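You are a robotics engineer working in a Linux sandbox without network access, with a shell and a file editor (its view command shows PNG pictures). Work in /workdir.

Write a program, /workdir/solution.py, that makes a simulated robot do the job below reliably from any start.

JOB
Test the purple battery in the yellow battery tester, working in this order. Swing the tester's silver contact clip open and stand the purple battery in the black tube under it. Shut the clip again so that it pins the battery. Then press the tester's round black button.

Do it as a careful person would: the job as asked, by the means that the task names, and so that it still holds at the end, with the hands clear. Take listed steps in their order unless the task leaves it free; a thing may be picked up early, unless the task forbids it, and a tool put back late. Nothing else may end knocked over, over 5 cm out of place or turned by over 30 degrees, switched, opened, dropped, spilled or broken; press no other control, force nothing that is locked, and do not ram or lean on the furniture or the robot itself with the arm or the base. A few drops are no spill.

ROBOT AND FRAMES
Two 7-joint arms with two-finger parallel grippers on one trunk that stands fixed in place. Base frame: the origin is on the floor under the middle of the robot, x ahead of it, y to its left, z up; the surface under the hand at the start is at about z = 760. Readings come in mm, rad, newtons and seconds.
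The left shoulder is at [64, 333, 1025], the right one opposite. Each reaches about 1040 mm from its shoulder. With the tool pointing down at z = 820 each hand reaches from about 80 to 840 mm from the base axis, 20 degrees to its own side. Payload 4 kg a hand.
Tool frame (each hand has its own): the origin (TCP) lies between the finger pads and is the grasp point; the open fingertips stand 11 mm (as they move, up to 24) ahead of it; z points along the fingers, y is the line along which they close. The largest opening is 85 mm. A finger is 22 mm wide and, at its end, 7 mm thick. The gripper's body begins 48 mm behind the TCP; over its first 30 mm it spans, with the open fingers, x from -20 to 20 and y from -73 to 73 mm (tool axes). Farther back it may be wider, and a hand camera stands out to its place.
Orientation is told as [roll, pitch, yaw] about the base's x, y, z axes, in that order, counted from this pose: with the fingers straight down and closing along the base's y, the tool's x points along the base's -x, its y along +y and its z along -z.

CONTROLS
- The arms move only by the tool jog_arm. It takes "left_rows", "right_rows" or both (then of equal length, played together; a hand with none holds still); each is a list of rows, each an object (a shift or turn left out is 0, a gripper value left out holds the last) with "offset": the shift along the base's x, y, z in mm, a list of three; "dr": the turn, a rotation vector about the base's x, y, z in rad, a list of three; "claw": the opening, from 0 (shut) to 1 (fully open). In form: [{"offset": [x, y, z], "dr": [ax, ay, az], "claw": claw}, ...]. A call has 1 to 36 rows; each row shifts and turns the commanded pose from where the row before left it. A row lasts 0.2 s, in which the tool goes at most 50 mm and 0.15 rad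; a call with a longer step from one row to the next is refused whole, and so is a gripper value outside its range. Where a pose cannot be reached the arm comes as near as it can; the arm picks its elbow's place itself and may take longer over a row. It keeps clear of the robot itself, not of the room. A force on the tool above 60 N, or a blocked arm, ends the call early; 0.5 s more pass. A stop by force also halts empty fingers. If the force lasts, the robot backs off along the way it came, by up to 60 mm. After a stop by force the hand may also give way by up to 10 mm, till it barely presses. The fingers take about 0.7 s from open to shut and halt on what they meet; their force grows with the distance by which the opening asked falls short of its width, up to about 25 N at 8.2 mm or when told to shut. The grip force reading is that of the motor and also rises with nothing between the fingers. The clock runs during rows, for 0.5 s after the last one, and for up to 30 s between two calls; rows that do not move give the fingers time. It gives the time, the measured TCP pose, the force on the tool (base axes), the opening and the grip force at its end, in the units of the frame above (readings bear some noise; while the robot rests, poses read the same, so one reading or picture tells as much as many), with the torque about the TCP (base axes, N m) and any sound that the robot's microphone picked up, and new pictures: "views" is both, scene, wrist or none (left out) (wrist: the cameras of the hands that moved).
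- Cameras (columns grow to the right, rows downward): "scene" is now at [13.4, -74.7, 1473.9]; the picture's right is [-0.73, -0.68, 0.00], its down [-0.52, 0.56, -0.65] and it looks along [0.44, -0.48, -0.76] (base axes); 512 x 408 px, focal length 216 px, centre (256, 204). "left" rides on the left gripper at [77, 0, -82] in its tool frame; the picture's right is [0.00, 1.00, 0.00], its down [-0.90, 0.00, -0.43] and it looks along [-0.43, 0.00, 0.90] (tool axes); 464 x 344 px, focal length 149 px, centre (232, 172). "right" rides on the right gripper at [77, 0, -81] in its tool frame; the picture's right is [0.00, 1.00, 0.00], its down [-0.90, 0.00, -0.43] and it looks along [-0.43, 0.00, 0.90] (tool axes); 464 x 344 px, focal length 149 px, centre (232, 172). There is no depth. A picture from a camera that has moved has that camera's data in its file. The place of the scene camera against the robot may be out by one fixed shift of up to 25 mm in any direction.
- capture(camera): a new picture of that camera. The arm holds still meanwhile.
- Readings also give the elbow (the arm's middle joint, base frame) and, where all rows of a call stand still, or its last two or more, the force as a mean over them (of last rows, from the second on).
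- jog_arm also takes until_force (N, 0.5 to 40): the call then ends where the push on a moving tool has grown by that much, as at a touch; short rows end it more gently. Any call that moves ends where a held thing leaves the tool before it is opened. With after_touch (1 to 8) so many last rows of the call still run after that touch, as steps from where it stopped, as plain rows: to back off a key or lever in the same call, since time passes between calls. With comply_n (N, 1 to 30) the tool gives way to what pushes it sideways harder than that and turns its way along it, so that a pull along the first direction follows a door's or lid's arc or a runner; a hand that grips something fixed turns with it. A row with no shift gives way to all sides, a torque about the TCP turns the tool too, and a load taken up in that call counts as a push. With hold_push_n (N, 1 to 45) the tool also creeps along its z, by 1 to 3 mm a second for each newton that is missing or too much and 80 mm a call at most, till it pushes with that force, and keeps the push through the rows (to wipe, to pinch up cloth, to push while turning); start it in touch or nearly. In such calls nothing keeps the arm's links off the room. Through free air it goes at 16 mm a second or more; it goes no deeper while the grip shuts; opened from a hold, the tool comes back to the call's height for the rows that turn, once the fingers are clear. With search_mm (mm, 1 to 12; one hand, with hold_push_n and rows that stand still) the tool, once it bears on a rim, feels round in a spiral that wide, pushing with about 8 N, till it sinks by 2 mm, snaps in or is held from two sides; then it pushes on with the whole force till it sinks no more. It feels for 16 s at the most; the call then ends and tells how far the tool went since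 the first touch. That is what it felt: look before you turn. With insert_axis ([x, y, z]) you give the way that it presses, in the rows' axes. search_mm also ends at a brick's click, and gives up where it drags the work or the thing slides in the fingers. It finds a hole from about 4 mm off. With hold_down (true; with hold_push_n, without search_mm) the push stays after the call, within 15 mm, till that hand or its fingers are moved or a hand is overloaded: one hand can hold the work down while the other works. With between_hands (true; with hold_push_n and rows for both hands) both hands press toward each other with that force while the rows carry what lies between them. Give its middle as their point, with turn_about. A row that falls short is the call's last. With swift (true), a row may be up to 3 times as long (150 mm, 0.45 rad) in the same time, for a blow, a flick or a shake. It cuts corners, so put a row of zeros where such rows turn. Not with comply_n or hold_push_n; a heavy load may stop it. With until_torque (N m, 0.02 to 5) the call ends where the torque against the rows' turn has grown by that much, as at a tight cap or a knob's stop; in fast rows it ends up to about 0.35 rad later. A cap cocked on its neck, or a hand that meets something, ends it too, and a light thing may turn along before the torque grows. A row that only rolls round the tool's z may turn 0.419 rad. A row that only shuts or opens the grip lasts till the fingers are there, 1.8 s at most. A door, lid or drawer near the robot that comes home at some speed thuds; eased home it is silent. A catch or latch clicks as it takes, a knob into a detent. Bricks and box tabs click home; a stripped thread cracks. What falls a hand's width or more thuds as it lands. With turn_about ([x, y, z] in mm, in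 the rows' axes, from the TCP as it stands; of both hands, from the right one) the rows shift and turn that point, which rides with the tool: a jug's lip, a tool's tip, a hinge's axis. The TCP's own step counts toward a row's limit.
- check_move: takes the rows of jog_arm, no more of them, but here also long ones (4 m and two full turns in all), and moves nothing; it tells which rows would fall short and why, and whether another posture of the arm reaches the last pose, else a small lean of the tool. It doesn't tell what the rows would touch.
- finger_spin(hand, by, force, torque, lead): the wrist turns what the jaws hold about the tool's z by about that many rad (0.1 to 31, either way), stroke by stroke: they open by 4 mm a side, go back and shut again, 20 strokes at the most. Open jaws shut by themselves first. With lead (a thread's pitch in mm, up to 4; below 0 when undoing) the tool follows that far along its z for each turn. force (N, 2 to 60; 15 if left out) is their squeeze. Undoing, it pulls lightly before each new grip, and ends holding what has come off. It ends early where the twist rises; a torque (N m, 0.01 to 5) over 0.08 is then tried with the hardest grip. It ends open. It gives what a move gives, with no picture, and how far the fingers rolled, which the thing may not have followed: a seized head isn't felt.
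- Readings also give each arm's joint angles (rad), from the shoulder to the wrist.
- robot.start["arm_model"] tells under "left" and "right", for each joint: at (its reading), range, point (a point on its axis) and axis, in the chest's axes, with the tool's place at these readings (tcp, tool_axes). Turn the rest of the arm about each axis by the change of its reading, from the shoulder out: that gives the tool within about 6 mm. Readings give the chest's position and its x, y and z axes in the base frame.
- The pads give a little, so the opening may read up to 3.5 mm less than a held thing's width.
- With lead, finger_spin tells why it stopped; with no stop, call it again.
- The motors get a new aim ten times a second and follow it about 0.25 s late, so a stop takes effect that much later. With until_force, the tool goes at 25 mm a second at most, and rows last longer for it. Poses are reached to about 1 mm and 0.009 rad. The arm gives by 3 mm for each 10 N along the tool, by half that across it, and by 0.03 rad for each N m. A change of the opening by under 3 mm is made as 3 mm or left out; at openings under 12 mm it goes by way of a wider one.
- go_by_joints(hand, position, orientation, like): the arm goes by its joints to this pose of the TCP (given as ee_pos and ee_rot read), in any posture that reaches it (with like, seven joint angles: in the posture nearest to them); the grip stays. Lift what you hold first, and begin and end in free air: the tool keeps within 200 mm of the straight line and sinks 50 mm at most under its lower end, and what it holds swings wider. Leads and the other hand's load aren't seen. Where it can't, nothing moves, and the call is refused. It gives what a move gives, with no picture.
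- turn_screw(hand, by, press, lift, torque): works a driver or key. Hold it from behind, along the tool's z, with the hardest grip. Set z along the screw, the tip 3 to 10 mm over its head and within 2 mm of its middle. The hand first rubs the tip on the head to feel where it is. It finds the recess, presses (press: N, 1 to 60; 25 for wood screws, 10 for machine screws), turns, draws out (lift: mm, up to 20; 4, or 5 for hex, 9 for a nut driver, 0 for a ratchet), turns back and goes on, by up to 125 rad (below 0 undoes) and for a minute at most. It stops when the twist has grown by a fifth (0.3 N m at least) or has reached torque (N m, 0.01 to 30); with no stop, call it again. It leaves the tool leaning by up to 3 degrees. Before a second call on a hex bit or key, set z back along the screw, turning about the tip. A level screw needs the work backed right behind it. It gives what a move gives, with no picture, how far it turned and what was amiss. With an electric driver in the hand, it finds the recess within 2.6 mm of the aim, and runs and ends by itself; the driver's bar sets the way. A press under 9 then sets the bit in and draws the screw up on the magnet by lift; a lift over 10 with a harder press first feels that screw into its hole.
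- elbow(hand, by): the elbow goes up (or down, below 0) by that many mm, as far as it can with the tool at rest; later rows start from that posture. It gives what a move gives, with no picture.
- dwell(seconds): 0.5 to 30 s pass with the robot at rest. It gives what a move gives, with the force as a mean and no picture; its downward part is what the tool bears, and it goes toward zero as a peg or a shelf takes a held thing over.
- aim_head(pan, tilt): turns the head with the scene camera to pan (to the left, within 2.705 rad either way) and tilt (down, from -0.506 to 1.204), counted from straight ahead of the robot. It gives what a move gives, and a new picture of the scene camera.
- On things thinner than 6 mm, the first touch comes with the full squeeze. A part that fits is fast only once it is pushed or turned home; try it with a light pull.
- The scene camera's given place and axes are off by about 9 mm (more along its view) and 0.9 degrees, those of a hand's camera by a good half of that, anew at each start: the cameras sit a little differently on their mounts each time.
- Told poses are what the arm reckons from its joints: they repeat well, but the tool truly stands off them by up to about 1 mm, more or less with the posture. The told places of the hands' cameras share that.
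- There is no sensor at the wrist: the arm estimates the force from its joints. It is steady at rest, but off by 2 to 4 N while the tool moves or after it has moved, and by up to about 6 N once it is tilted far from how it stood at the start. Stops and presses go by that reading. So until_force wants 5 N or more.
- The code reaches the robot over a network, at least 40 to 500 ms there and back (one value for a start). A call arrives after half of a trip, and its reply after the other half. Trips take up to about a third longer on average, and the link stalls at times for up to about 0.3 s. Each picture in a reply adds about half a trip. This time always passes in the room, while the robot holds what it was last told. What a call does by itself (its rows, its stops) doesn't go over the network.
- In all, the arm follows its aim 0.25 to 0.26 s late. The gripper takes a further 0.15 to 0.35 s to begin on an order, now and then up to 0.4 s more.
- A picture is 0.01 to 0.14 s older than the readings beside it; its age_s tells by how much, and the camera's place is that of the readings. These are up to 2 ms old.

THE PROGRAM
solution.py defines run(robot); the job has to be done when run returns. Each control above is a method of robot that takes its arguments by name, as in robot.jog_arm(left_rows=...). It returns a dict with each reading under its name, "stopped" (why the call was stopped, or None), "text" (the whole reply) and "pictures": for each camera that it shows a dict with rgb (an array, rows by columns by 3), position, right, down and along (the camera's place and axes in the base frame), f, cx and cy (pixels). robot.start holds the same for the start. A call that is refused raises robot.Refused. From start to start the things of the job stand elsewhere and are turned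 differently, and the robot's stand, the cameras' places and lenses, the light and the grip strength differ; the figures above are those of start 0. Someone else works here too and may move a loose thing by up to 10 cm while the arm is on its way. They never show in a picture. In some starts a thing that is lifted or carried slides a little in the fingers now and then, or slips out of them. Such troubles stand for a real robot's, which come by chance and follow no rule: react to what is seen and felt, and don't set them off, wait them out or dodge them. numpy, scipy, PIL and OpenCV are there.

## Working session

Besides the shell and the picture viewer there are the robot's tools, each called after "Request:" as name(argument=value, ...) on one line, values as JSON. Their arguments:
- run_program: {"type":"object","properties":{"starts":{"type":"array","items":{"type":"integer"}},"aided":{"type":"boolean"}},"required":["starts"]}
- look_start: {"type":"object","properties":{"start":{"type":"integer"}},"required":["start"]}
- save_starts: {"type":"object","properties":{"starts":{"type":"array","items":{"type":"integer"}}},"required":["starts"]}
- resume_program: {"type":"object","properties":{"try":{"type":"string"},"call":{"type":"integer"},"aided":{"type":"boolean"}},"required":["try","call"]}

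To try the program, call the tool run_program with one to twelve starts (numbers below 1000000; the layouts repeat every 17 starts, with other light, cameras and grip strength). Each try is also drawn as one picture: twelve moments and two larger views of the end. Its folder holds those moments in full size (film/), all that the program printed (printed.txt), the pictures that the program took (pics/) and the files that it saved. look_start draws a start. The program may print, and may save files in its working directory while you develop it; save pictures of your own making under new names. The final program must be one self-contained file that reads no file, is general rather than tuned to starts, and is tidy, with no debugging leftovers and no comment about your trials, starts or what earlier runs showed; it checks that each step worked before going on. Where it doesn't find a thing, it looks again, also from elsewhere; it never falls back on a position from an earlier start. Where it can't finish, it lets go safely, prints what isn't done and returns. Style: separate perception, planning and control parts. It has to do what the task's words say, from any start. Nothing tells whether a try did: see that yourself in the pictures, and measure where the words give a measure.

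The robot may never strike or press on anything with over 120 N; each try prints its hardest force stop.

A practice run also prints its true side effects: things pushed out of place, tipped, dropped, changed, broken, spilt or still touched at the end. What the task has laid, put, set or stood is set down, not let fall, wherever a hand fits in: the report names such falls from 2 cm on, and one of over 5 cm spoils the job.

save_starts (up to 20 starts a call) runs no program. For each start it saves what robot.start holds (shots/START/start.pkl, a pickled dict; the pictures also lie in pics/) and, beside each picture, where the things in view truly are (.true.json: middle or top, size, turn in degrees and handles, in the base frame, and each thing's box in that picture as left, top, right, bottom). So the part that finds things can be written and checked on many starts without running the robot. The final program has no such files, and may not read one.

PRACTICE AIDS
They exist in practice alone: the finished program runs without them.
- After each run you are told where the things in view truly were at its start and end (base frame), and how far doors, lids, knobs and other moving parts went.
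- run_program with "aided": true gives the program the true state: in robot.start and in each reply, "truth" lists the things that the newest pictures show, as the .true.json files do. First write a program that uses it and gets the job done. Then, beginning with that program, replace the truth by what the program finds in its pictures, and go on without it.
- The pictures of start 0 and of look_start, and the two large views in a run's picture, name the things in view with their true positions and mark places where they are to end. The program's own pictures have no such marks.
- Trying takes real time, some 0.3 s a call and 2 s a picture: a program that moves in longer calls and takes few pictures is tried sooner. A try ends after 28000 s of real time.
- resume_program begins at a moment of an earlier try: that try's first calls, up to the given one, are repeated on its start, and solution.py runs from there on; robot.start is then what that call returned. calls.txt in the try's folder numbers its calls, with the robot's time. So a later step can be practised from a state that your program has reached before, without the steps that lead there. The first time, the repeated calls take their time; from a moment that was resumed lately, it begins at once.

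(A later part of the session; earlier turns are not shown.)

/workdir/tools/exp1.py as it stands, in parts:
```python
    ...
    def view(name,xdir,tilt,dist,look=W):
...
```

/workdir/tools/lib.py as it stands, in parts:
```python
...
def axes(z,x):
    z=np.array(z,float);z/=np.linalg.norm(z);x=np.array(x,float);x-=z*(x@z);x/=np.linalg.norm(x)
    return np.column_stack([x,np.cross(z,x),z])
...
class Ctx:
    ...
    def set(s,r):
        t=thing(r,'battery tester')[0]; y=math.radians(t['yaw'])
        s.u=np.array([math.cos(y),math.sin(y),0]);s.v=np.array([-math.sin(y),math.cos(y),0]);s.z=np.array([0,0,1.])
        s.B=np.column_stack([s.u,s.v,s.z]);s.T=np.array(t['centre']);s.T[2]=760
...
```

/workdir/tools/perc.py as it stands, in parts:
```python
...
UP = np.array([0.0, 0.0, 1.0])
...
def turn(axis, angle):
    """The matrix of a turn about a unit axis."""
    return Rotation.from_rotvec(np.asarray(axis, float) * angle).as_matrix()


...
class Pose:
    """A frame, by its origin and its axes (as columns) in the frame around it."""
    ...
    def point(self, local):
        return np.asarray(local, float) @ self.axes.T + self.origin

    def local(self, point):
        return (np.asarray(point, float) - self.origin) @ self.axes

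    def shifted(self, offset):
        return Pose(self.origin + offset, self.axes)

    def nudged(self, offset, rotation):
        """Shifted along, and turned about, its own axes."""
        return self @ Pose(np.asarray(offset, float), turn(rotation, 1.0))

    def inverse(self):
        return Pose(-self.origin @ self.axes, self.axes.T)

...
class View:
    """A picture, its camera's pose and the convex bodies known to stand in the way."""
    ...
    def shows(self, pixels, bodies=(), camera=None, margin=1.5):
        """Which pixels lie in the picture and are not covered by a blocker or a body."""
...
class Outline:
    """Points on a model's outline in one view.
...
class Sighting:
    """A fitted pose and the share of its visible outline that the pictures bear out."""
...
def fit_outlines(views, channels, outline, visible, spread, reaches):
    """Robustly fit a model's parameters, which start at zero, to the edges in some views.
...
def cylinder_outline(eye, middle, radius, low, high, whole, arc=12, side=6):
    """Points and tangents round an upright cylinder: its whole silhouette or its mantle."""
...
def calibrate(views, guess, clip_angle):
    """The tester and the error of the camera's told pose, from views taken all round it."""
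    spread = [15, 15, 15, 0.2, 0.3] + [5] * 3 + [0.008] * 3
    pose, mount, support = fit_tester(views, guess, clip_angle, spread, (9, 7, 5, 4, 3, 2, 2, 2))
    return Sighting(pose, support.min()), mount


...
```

View /workdir/out/sheet.png

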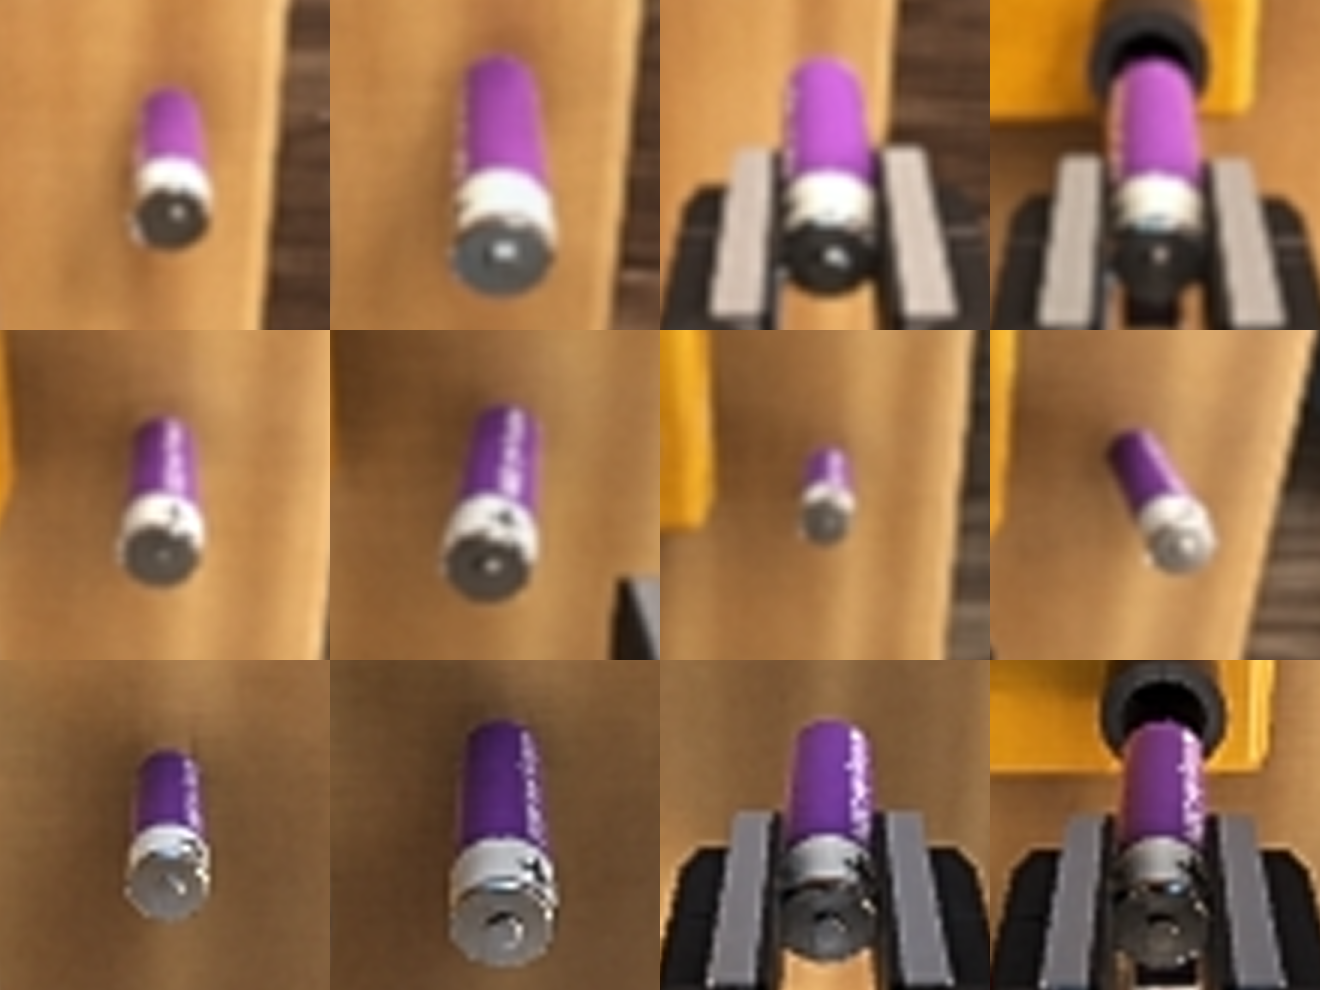

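View /workdir/out/starts.png

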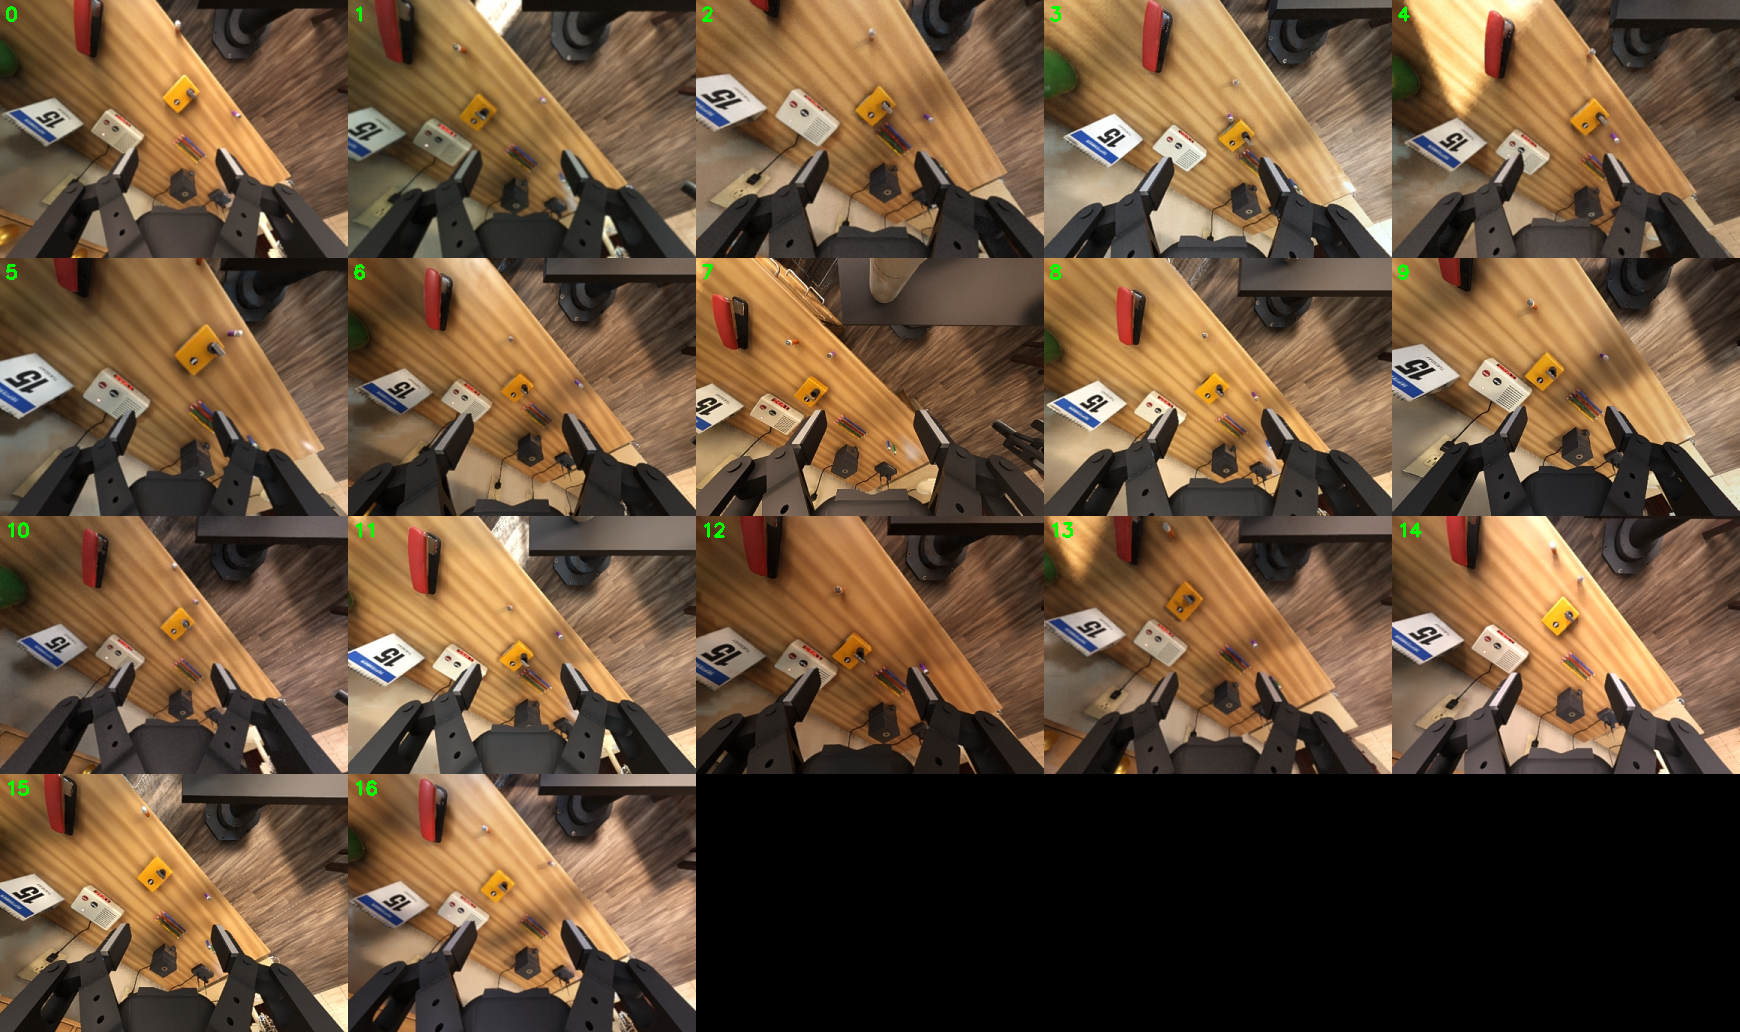

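```bash
cd /workdir && export OMP_NUM_THREADS=1 OPENBLAS_NUM_THREADS=1 && cat > tools/t3.py <<'E'
import sys,pickle,json,os,time;sys.path.insert(0,'tools')
from perc import *
import perc
from lib import rot_of
def tp(r):
    t=[t for t in r['truth'] if t['name']=='battery tester'][0]
    return Pose(np.array([*t['centre'][:2],760.]),turn(UP,math.radians(t['yaw'])))
def fitb(views,guess,spread,k,mode,reaches=(4,3,2,2)):
    def pose_at(x):
        middle = Pose(UP * 25, np.eye(3))
        return (guess @ middle).nudged(x[:3], x[3:6]) @ middle.inverse()
    def outline(view,x):
        pose=pose_at(x);eye=pose.local(view.camera.origin)
        p,t=cylinder_outline(eye,(0,0),7+x[6],-x[6],49+x[6],True,arc=8,side=10)
        w=np.ones(len(p)); w[18:26]=mode
        return Outline(view.camera,pose.point(p),t@pose.axes.T,w)
    ch=[cv2.GaussianBlur(v.rgb[...,2]-k*v.rgb[...,0],(0,0),0.6) for v in views]
    x,s=fit_outlines(views,ch,outline,lambda view,x,pixels:view.shows(pixels,margin=.5),[*spread,0.3],reaches)
    return Sighting(pose_at(x),s.min()),x[6]
for run in('006_start0','006_start5','006_start9'):
    log=dict(pickle.load(open(f'runs/{run}/log.pkl','rb')));T=tp(log['v0'])
    s,m=calibrate([View(log[n]['pictures']['right']) for n in('v1','v2','v3','v4')],T.shifted([5,-4,-8]),0)
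    print(run,(s.pose.origin-T.origin).round(2))
    desk=s.pose.origin[2]
    V={n:View(r['pictures']['right'],m) for n,r in log.items()}
    b=[t for t in log['b1']['truth'] if t['name']=='rechargeable battery' and t['yaw']!=-45][0]
    print(b)
    G=Pose(np.array([*b['centre'][:2],desk]),np.eye(3))
    for k in(.4,.6,.8,1.):
      for mode in(1,0):
        print('  k',k,mode,[(n,(f.pose.origin-G.origin)[:2].round(1).tolist(),round(float(f.support),2),round(float(sw),1)) for n in('b0','b1','b2') for f,sw in[fitb([V[n]],G,[5,5,0,0,0,0],k,mode)]])
s=pickle.load(open('shots/0/start.pkl','rb'))
print(s['arm_model']['right'])
E
python tools/t3.py; python - <<'E'
import json,numpy as np,glob
for n in range(17):
    T={}
    for f in glob.glob(f'/workdir/shots/{n}/pics/*.true.json'):
        d=json.load(open(f)); d=d if isinstance(d,list) else d.get('things',d)
        for t in d:
            if 'centre' in t: T[(t['name'],tuple(np.round(t['centre'])))]=t
    te=[t for t in T.values() if t['name']=='battery tester'][0]
    pb=[t for t in T.values() if t['name']=='rechargeable battery' and t['yaw']!=-45]
    if not pb: print(n,'none',set(t['name'] for t in T.values()));continue
    p=np.array(pb[0]['centre']);c=np.array(te['centre']);y=np.radians(te['yaw']);B=np.array([[np.cos(y),np.sin(y)],[-np.sin(y),np.cos(y)]])
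    near=sorted((round(float(np.linalg.norm((np.array(t['centre'])-p)[:2]))),t['name']) for t in T.values() if t is not pb[0] and 'tester' not in t['name'])[:2]
    print(n,c[:2],p[:2],(B@(p-c)[:2]).round(),near)
E
```

```text
006_start0 [-0.09 -0.32  0.68]
{'name': 'rechargeable battery', 'centre': [497.0, -304.0, 785.0], 'size': [14.0, 14.0, 50.0], 'yaw': 16.0, 'tilt': 0, 'foot_top_z': [760.0, 810.0]}
  k 0.4 1 [('b0', [-1.0, 1.9], 0.72, -0.2), ('b1', [-0.8, 1.0], 0.75, 0.1), ('b2', [-1.2, 0.0], 0.81, 0.0)]
  k 0.4 0 [('b0', [-1.2, 1.4], 0.89, -0.2), ('b1', [-1.2, 0.7], 0.86, -0.0), ('b2', [-0.9, 0.4], 0.82, 0.1)]
  k 0.6 1 [('b0', [-0.8, 1.3], 0.89, -0.0), ('b1', [-1.3, 0.6], 0.78, -0.1), ('b2', [-1.4, -0.1], 0.86, -0.2)]
  k 0.6 0 [('b0', [-1.1, 1.1], 1.0, -0.2), ('b1', [-1.2, 0.7], 0.96, -0.1), ('b2', [-1.0, 0.4], 0.89, 0.0)]
  k 0.8 1 [('b0', [-1.3, 0.8], 0.89, -0.2), ('b1', [-1.5, 0.3], 0.81, -0.2), ('b2', [-1.5, -0.0], 0.94, -0.2)]
  k 0.8 0 [('b0', [-1.2, 1.0], 1.0, -0.2), ('b1', [-1.2, 0.6], 0.96, -0.1), ('b2', [-1.2, 0.2], 1.0, -0.1)]
  k 1.0 1 [('b0', [-1.3, 0.7], 0.94, -0.3), ('b1', [-1.7, 0.2], 0.86, -0.3), ('b2', [-1.5, -0.1], 0.94, -0.3)]
  k 1.0 0 [('b0', [-1.2, 0.9], 1.0, -0.2), ('b1', [-1.4, 0.5], 1.0, -0.2), ('b2', [-1.3, 0.2], 1.0, -0.2)]
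006_start5 [ 0.61 -0.7   0.38]
{'name': 'rechargeable battery', 'centre': [318.0, -436.0, 785.0], 'size': [14.0, 14.0, 50.0], 'yaw': -64.0, 'tilt': 0, 'foot_top_z': [760.0, 810.0]}
  k 0.4 1 [('b0', [0.3, 1.6], 0.67, 0.0), ('b1', [0.5, 1.4], 0.69, -0.3), ('b2', [-0.5, 1.1], 0.67, -0.0)]
  k 0.4 0 [('b0', [0.2, 1.2], 0.79, -0.0), ('b1', [0.8, 1.4], 0.71, -0.2), ('b2', [-0.3, 1.2], 0.82, -0.0)]
  k 0.6 1 [('b0', [-0.1, 1.0], 0.78, -0.1), ('b1', [-0.1, 0.4], 0.72, -0.3), ('b2', [-0.9, 0.5], 0.75, -0.1)]
  k 0.6 0 [('b0', [-0.1, 1.0], 0.93, -0.0), ('b1', [0.5, 0.9], 0.86, -0.2), ('b2', [-0.5, 0.8], 0.89, 0.0)]
  k 0.8 1 [('b0', [-0.8, -0.2], 1.0, -0.2), ('b1', [-0.1, -0.0], 0.81, -0.3), ('b2', [-1.0, 0.2], 0.83, -0.1)]
  k 0.8 0 [('b0', [-0.0, 0.7], 1.0, 0.1), ('b1', [0.3, 0.3], 0.89, -0.1), ('b2', [-0.5, 0.6], 0.93, 0.0)]
  k 1.0 1 [('b0', [-0.6, -0.3], 1.0, -0.1), ('b1', [-0.2, -0.3], 0.81, -0.2), ('b2', [-1.0, 0.0], 0.86, -0.1)]
  k 1.0 0 [('b0', [0.0, 0.5], 1.0, 0.2), ('b1', [0.3, 0.1], 0.86, -0.0), ('b2', [-0.6, 0.3], 0.89, -0.0)]
006_start9 [-0.73  0.01  1.15]
{'name': 'rechargeable battery', 'centre': [474.0, -424.0, 785.0], 'size': [14.0, 14.0, 50.0], 'yaw': -87.0, 'tilt': 0, 'foot_top_z': [760.0, 810.0]}
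  k 0.4 1 [('b0', [-0.3, 0.0], 0.75, 0.2), ('b1', [-0.4, -0.1], 0.69, 0.1), ('b2', [-0.4, 0.4], 0.72, -0.1)]
  k 0.4 0 [('b0', [1.1, 1.9], 0.75, 0.1), ('b1', [1.4, 1.8], 0.71, 0.2), ('b2', [0.6, 1.4], 0.71, 0.1)]
  k 0.6 1 [('b0', [-0.4, -0.0], 0.81, 0.1), ('b1', [-0.3, 0.1], 0.72, 0.0), ('b2', [-0.5, 0.5], 0.81, -0.1)]
  k 0.6 0 [('b0', [0.9, 1.6], 0.79, 0.1), ('b1', [0.3, 0.8], 0.68, 0.1), ('b2', [-0.1, 0.8], 0.71, 0.0)]
  k 0.8 1 [('b0', [-0.4, 0.2], 0.92, -0.0), ('b1', [-0.4, 0.3], 0.83, -0.1), ('b2', [-0.6, 0.6], 0.92, -0.1)]
  k 0.8 0 [('b0', [0.1, 0.7], 0.96, 0.1), ('b1', [-0.1, 0.6], 0.79, 0.0), ('b2', [-0.4, 0.8], 0.89, -0.0)]
  k 1.0 1 [('b0', [-0.8, 0.1], 0.97, -0.3), ('b1', [-0.6, 0.6], 0.97, -0.2), ('b2', [-0.9, 0.9], 0.97, -0.2)]
  k 1.0 0 [('b0', [-0.5, 0.5], 1.0, -0.2), ('b1', [-0.6, 0.7], 0.96, -0.2), ('b2', [-1.0, 0.9], 1.0, -0.2)]
{'at': [0.01309, 0.32865, 0.72641, 1.3563, -0.21607, 1.53572, -2.44643], 'range': [[-3.05433, 3.05433], [-2.19911, 2.19911], [-3.05433, 3.05433], [0.03491, 2.53073], [-3.05433, 3.05433], [-2.04204, 2.04204], [-3.05433, 3.05433]], 'point': [[60.0, -330.0, -128.4], [60.1, -335.4, 0.0], [128.0, -340.9, 199.1], [199.9, -335.2, 396.9], [364.0, -463.5, 388.4], [445.5, -531.1, 384.8], [445.7, -531.0, 217.3]], 'axis': [[0.0, 0.0, 1.0], [-0.0131, 0.9999, 0.0], [-0.3227, -0.0042, -0.9465], [0.6188, 0.7557, -0.2143], [-0.7685, 0.639, 0.0342], [0.6393, 0.7689, 0.0], [-0.0008, 0.0006, 1.0]], 'slides': [False, False, False, False, False, False, False], 'tcp': [445.8, -531.1, 75.3], 'tool_axes': [[-1.0, -0.0016, -0.0008], [-0.0016, 1.0, -0.0006], [0.0008, -0.0006, -1.0]]}
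0 [ 428. -512.] [ 497. -304.] [-98. 196.] [(210, 'blunt pencil'), (228, 'blunt pencil')]
1 [ 462. -613.] [ 415. -394.] [-188.  122.] [(243, 'test button'), (244, 'blunt pencil')]
2 [ 501. -503.] [ 535. -325.] [-102.  150.] [(118, 'blunt pencil'), (136, 'blunt pencil')]
3 [ 523. -552.] [ 448. -577.] [-35. -71.] [(97, 'test button'), (110, 'rechargeable battery')]
4 [ 434. -519.] [ 508. -419.] [-18. 123.] [(126, 'test button'), (148, 'blunt pencil')]
5 [ 362. -517.] [ 318. -436.] [-88.  26.] [(116, 'test button'), (170, 'rechargeable battery')]
6 [ 520. -555.] [ 496. -314.] [-187.  153.] [(204, 'blunt pencil'), (222, 'blunt pencil')]
7 [ 401. -603.] [ 255. -501.] [-175.  -31.] [(122, 'rechargeable battery'), (203, 'test button')]
8 [ 467. -551.] [ 494. -386.] [-98. 136.] [(170, 'blunt pencil'), (179, 'test button')]
9 [ 528. -612.] [ 474. -424.] [-171.   95.] [(181, 'blunt pencil'), (196, 'blunt pencil')]
10 [ 436. -520.] [ 351. -459.] [-103.  -17.] [(125, 'rechargeable battery'), (130, 'test button')]
11 [ 497. -508.] [ 406. -356.] [-172.   43.] [(190, 'rechargeable battery'), (200, 'test button')]
12 [ 489. -573.] [ 552. -324.] [-132.  221.] [(107, 'blunt pencil'), (125, 'blunt pencil')]
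13 [ 352. -652.] [ 509. -389.] [-75. 297.] [(92, 'blunt pencil'), (110, 'blunt pencil')]
14 [ 451. -536.] [ 339. -475.] [-122.  -36.] [(104, 'rechargeable battery'), (153, 'test button')]
15 [ 401. -556.] [ 481. -352.] [-88. 201.] [(187, 'blunt pencil'), (205, 'blunt pencil')]
16 [ 462. -613.] [ 378. -419.] [-197.   78.] [(231, 'rechargeable battery'), (233, 'test button')]
```

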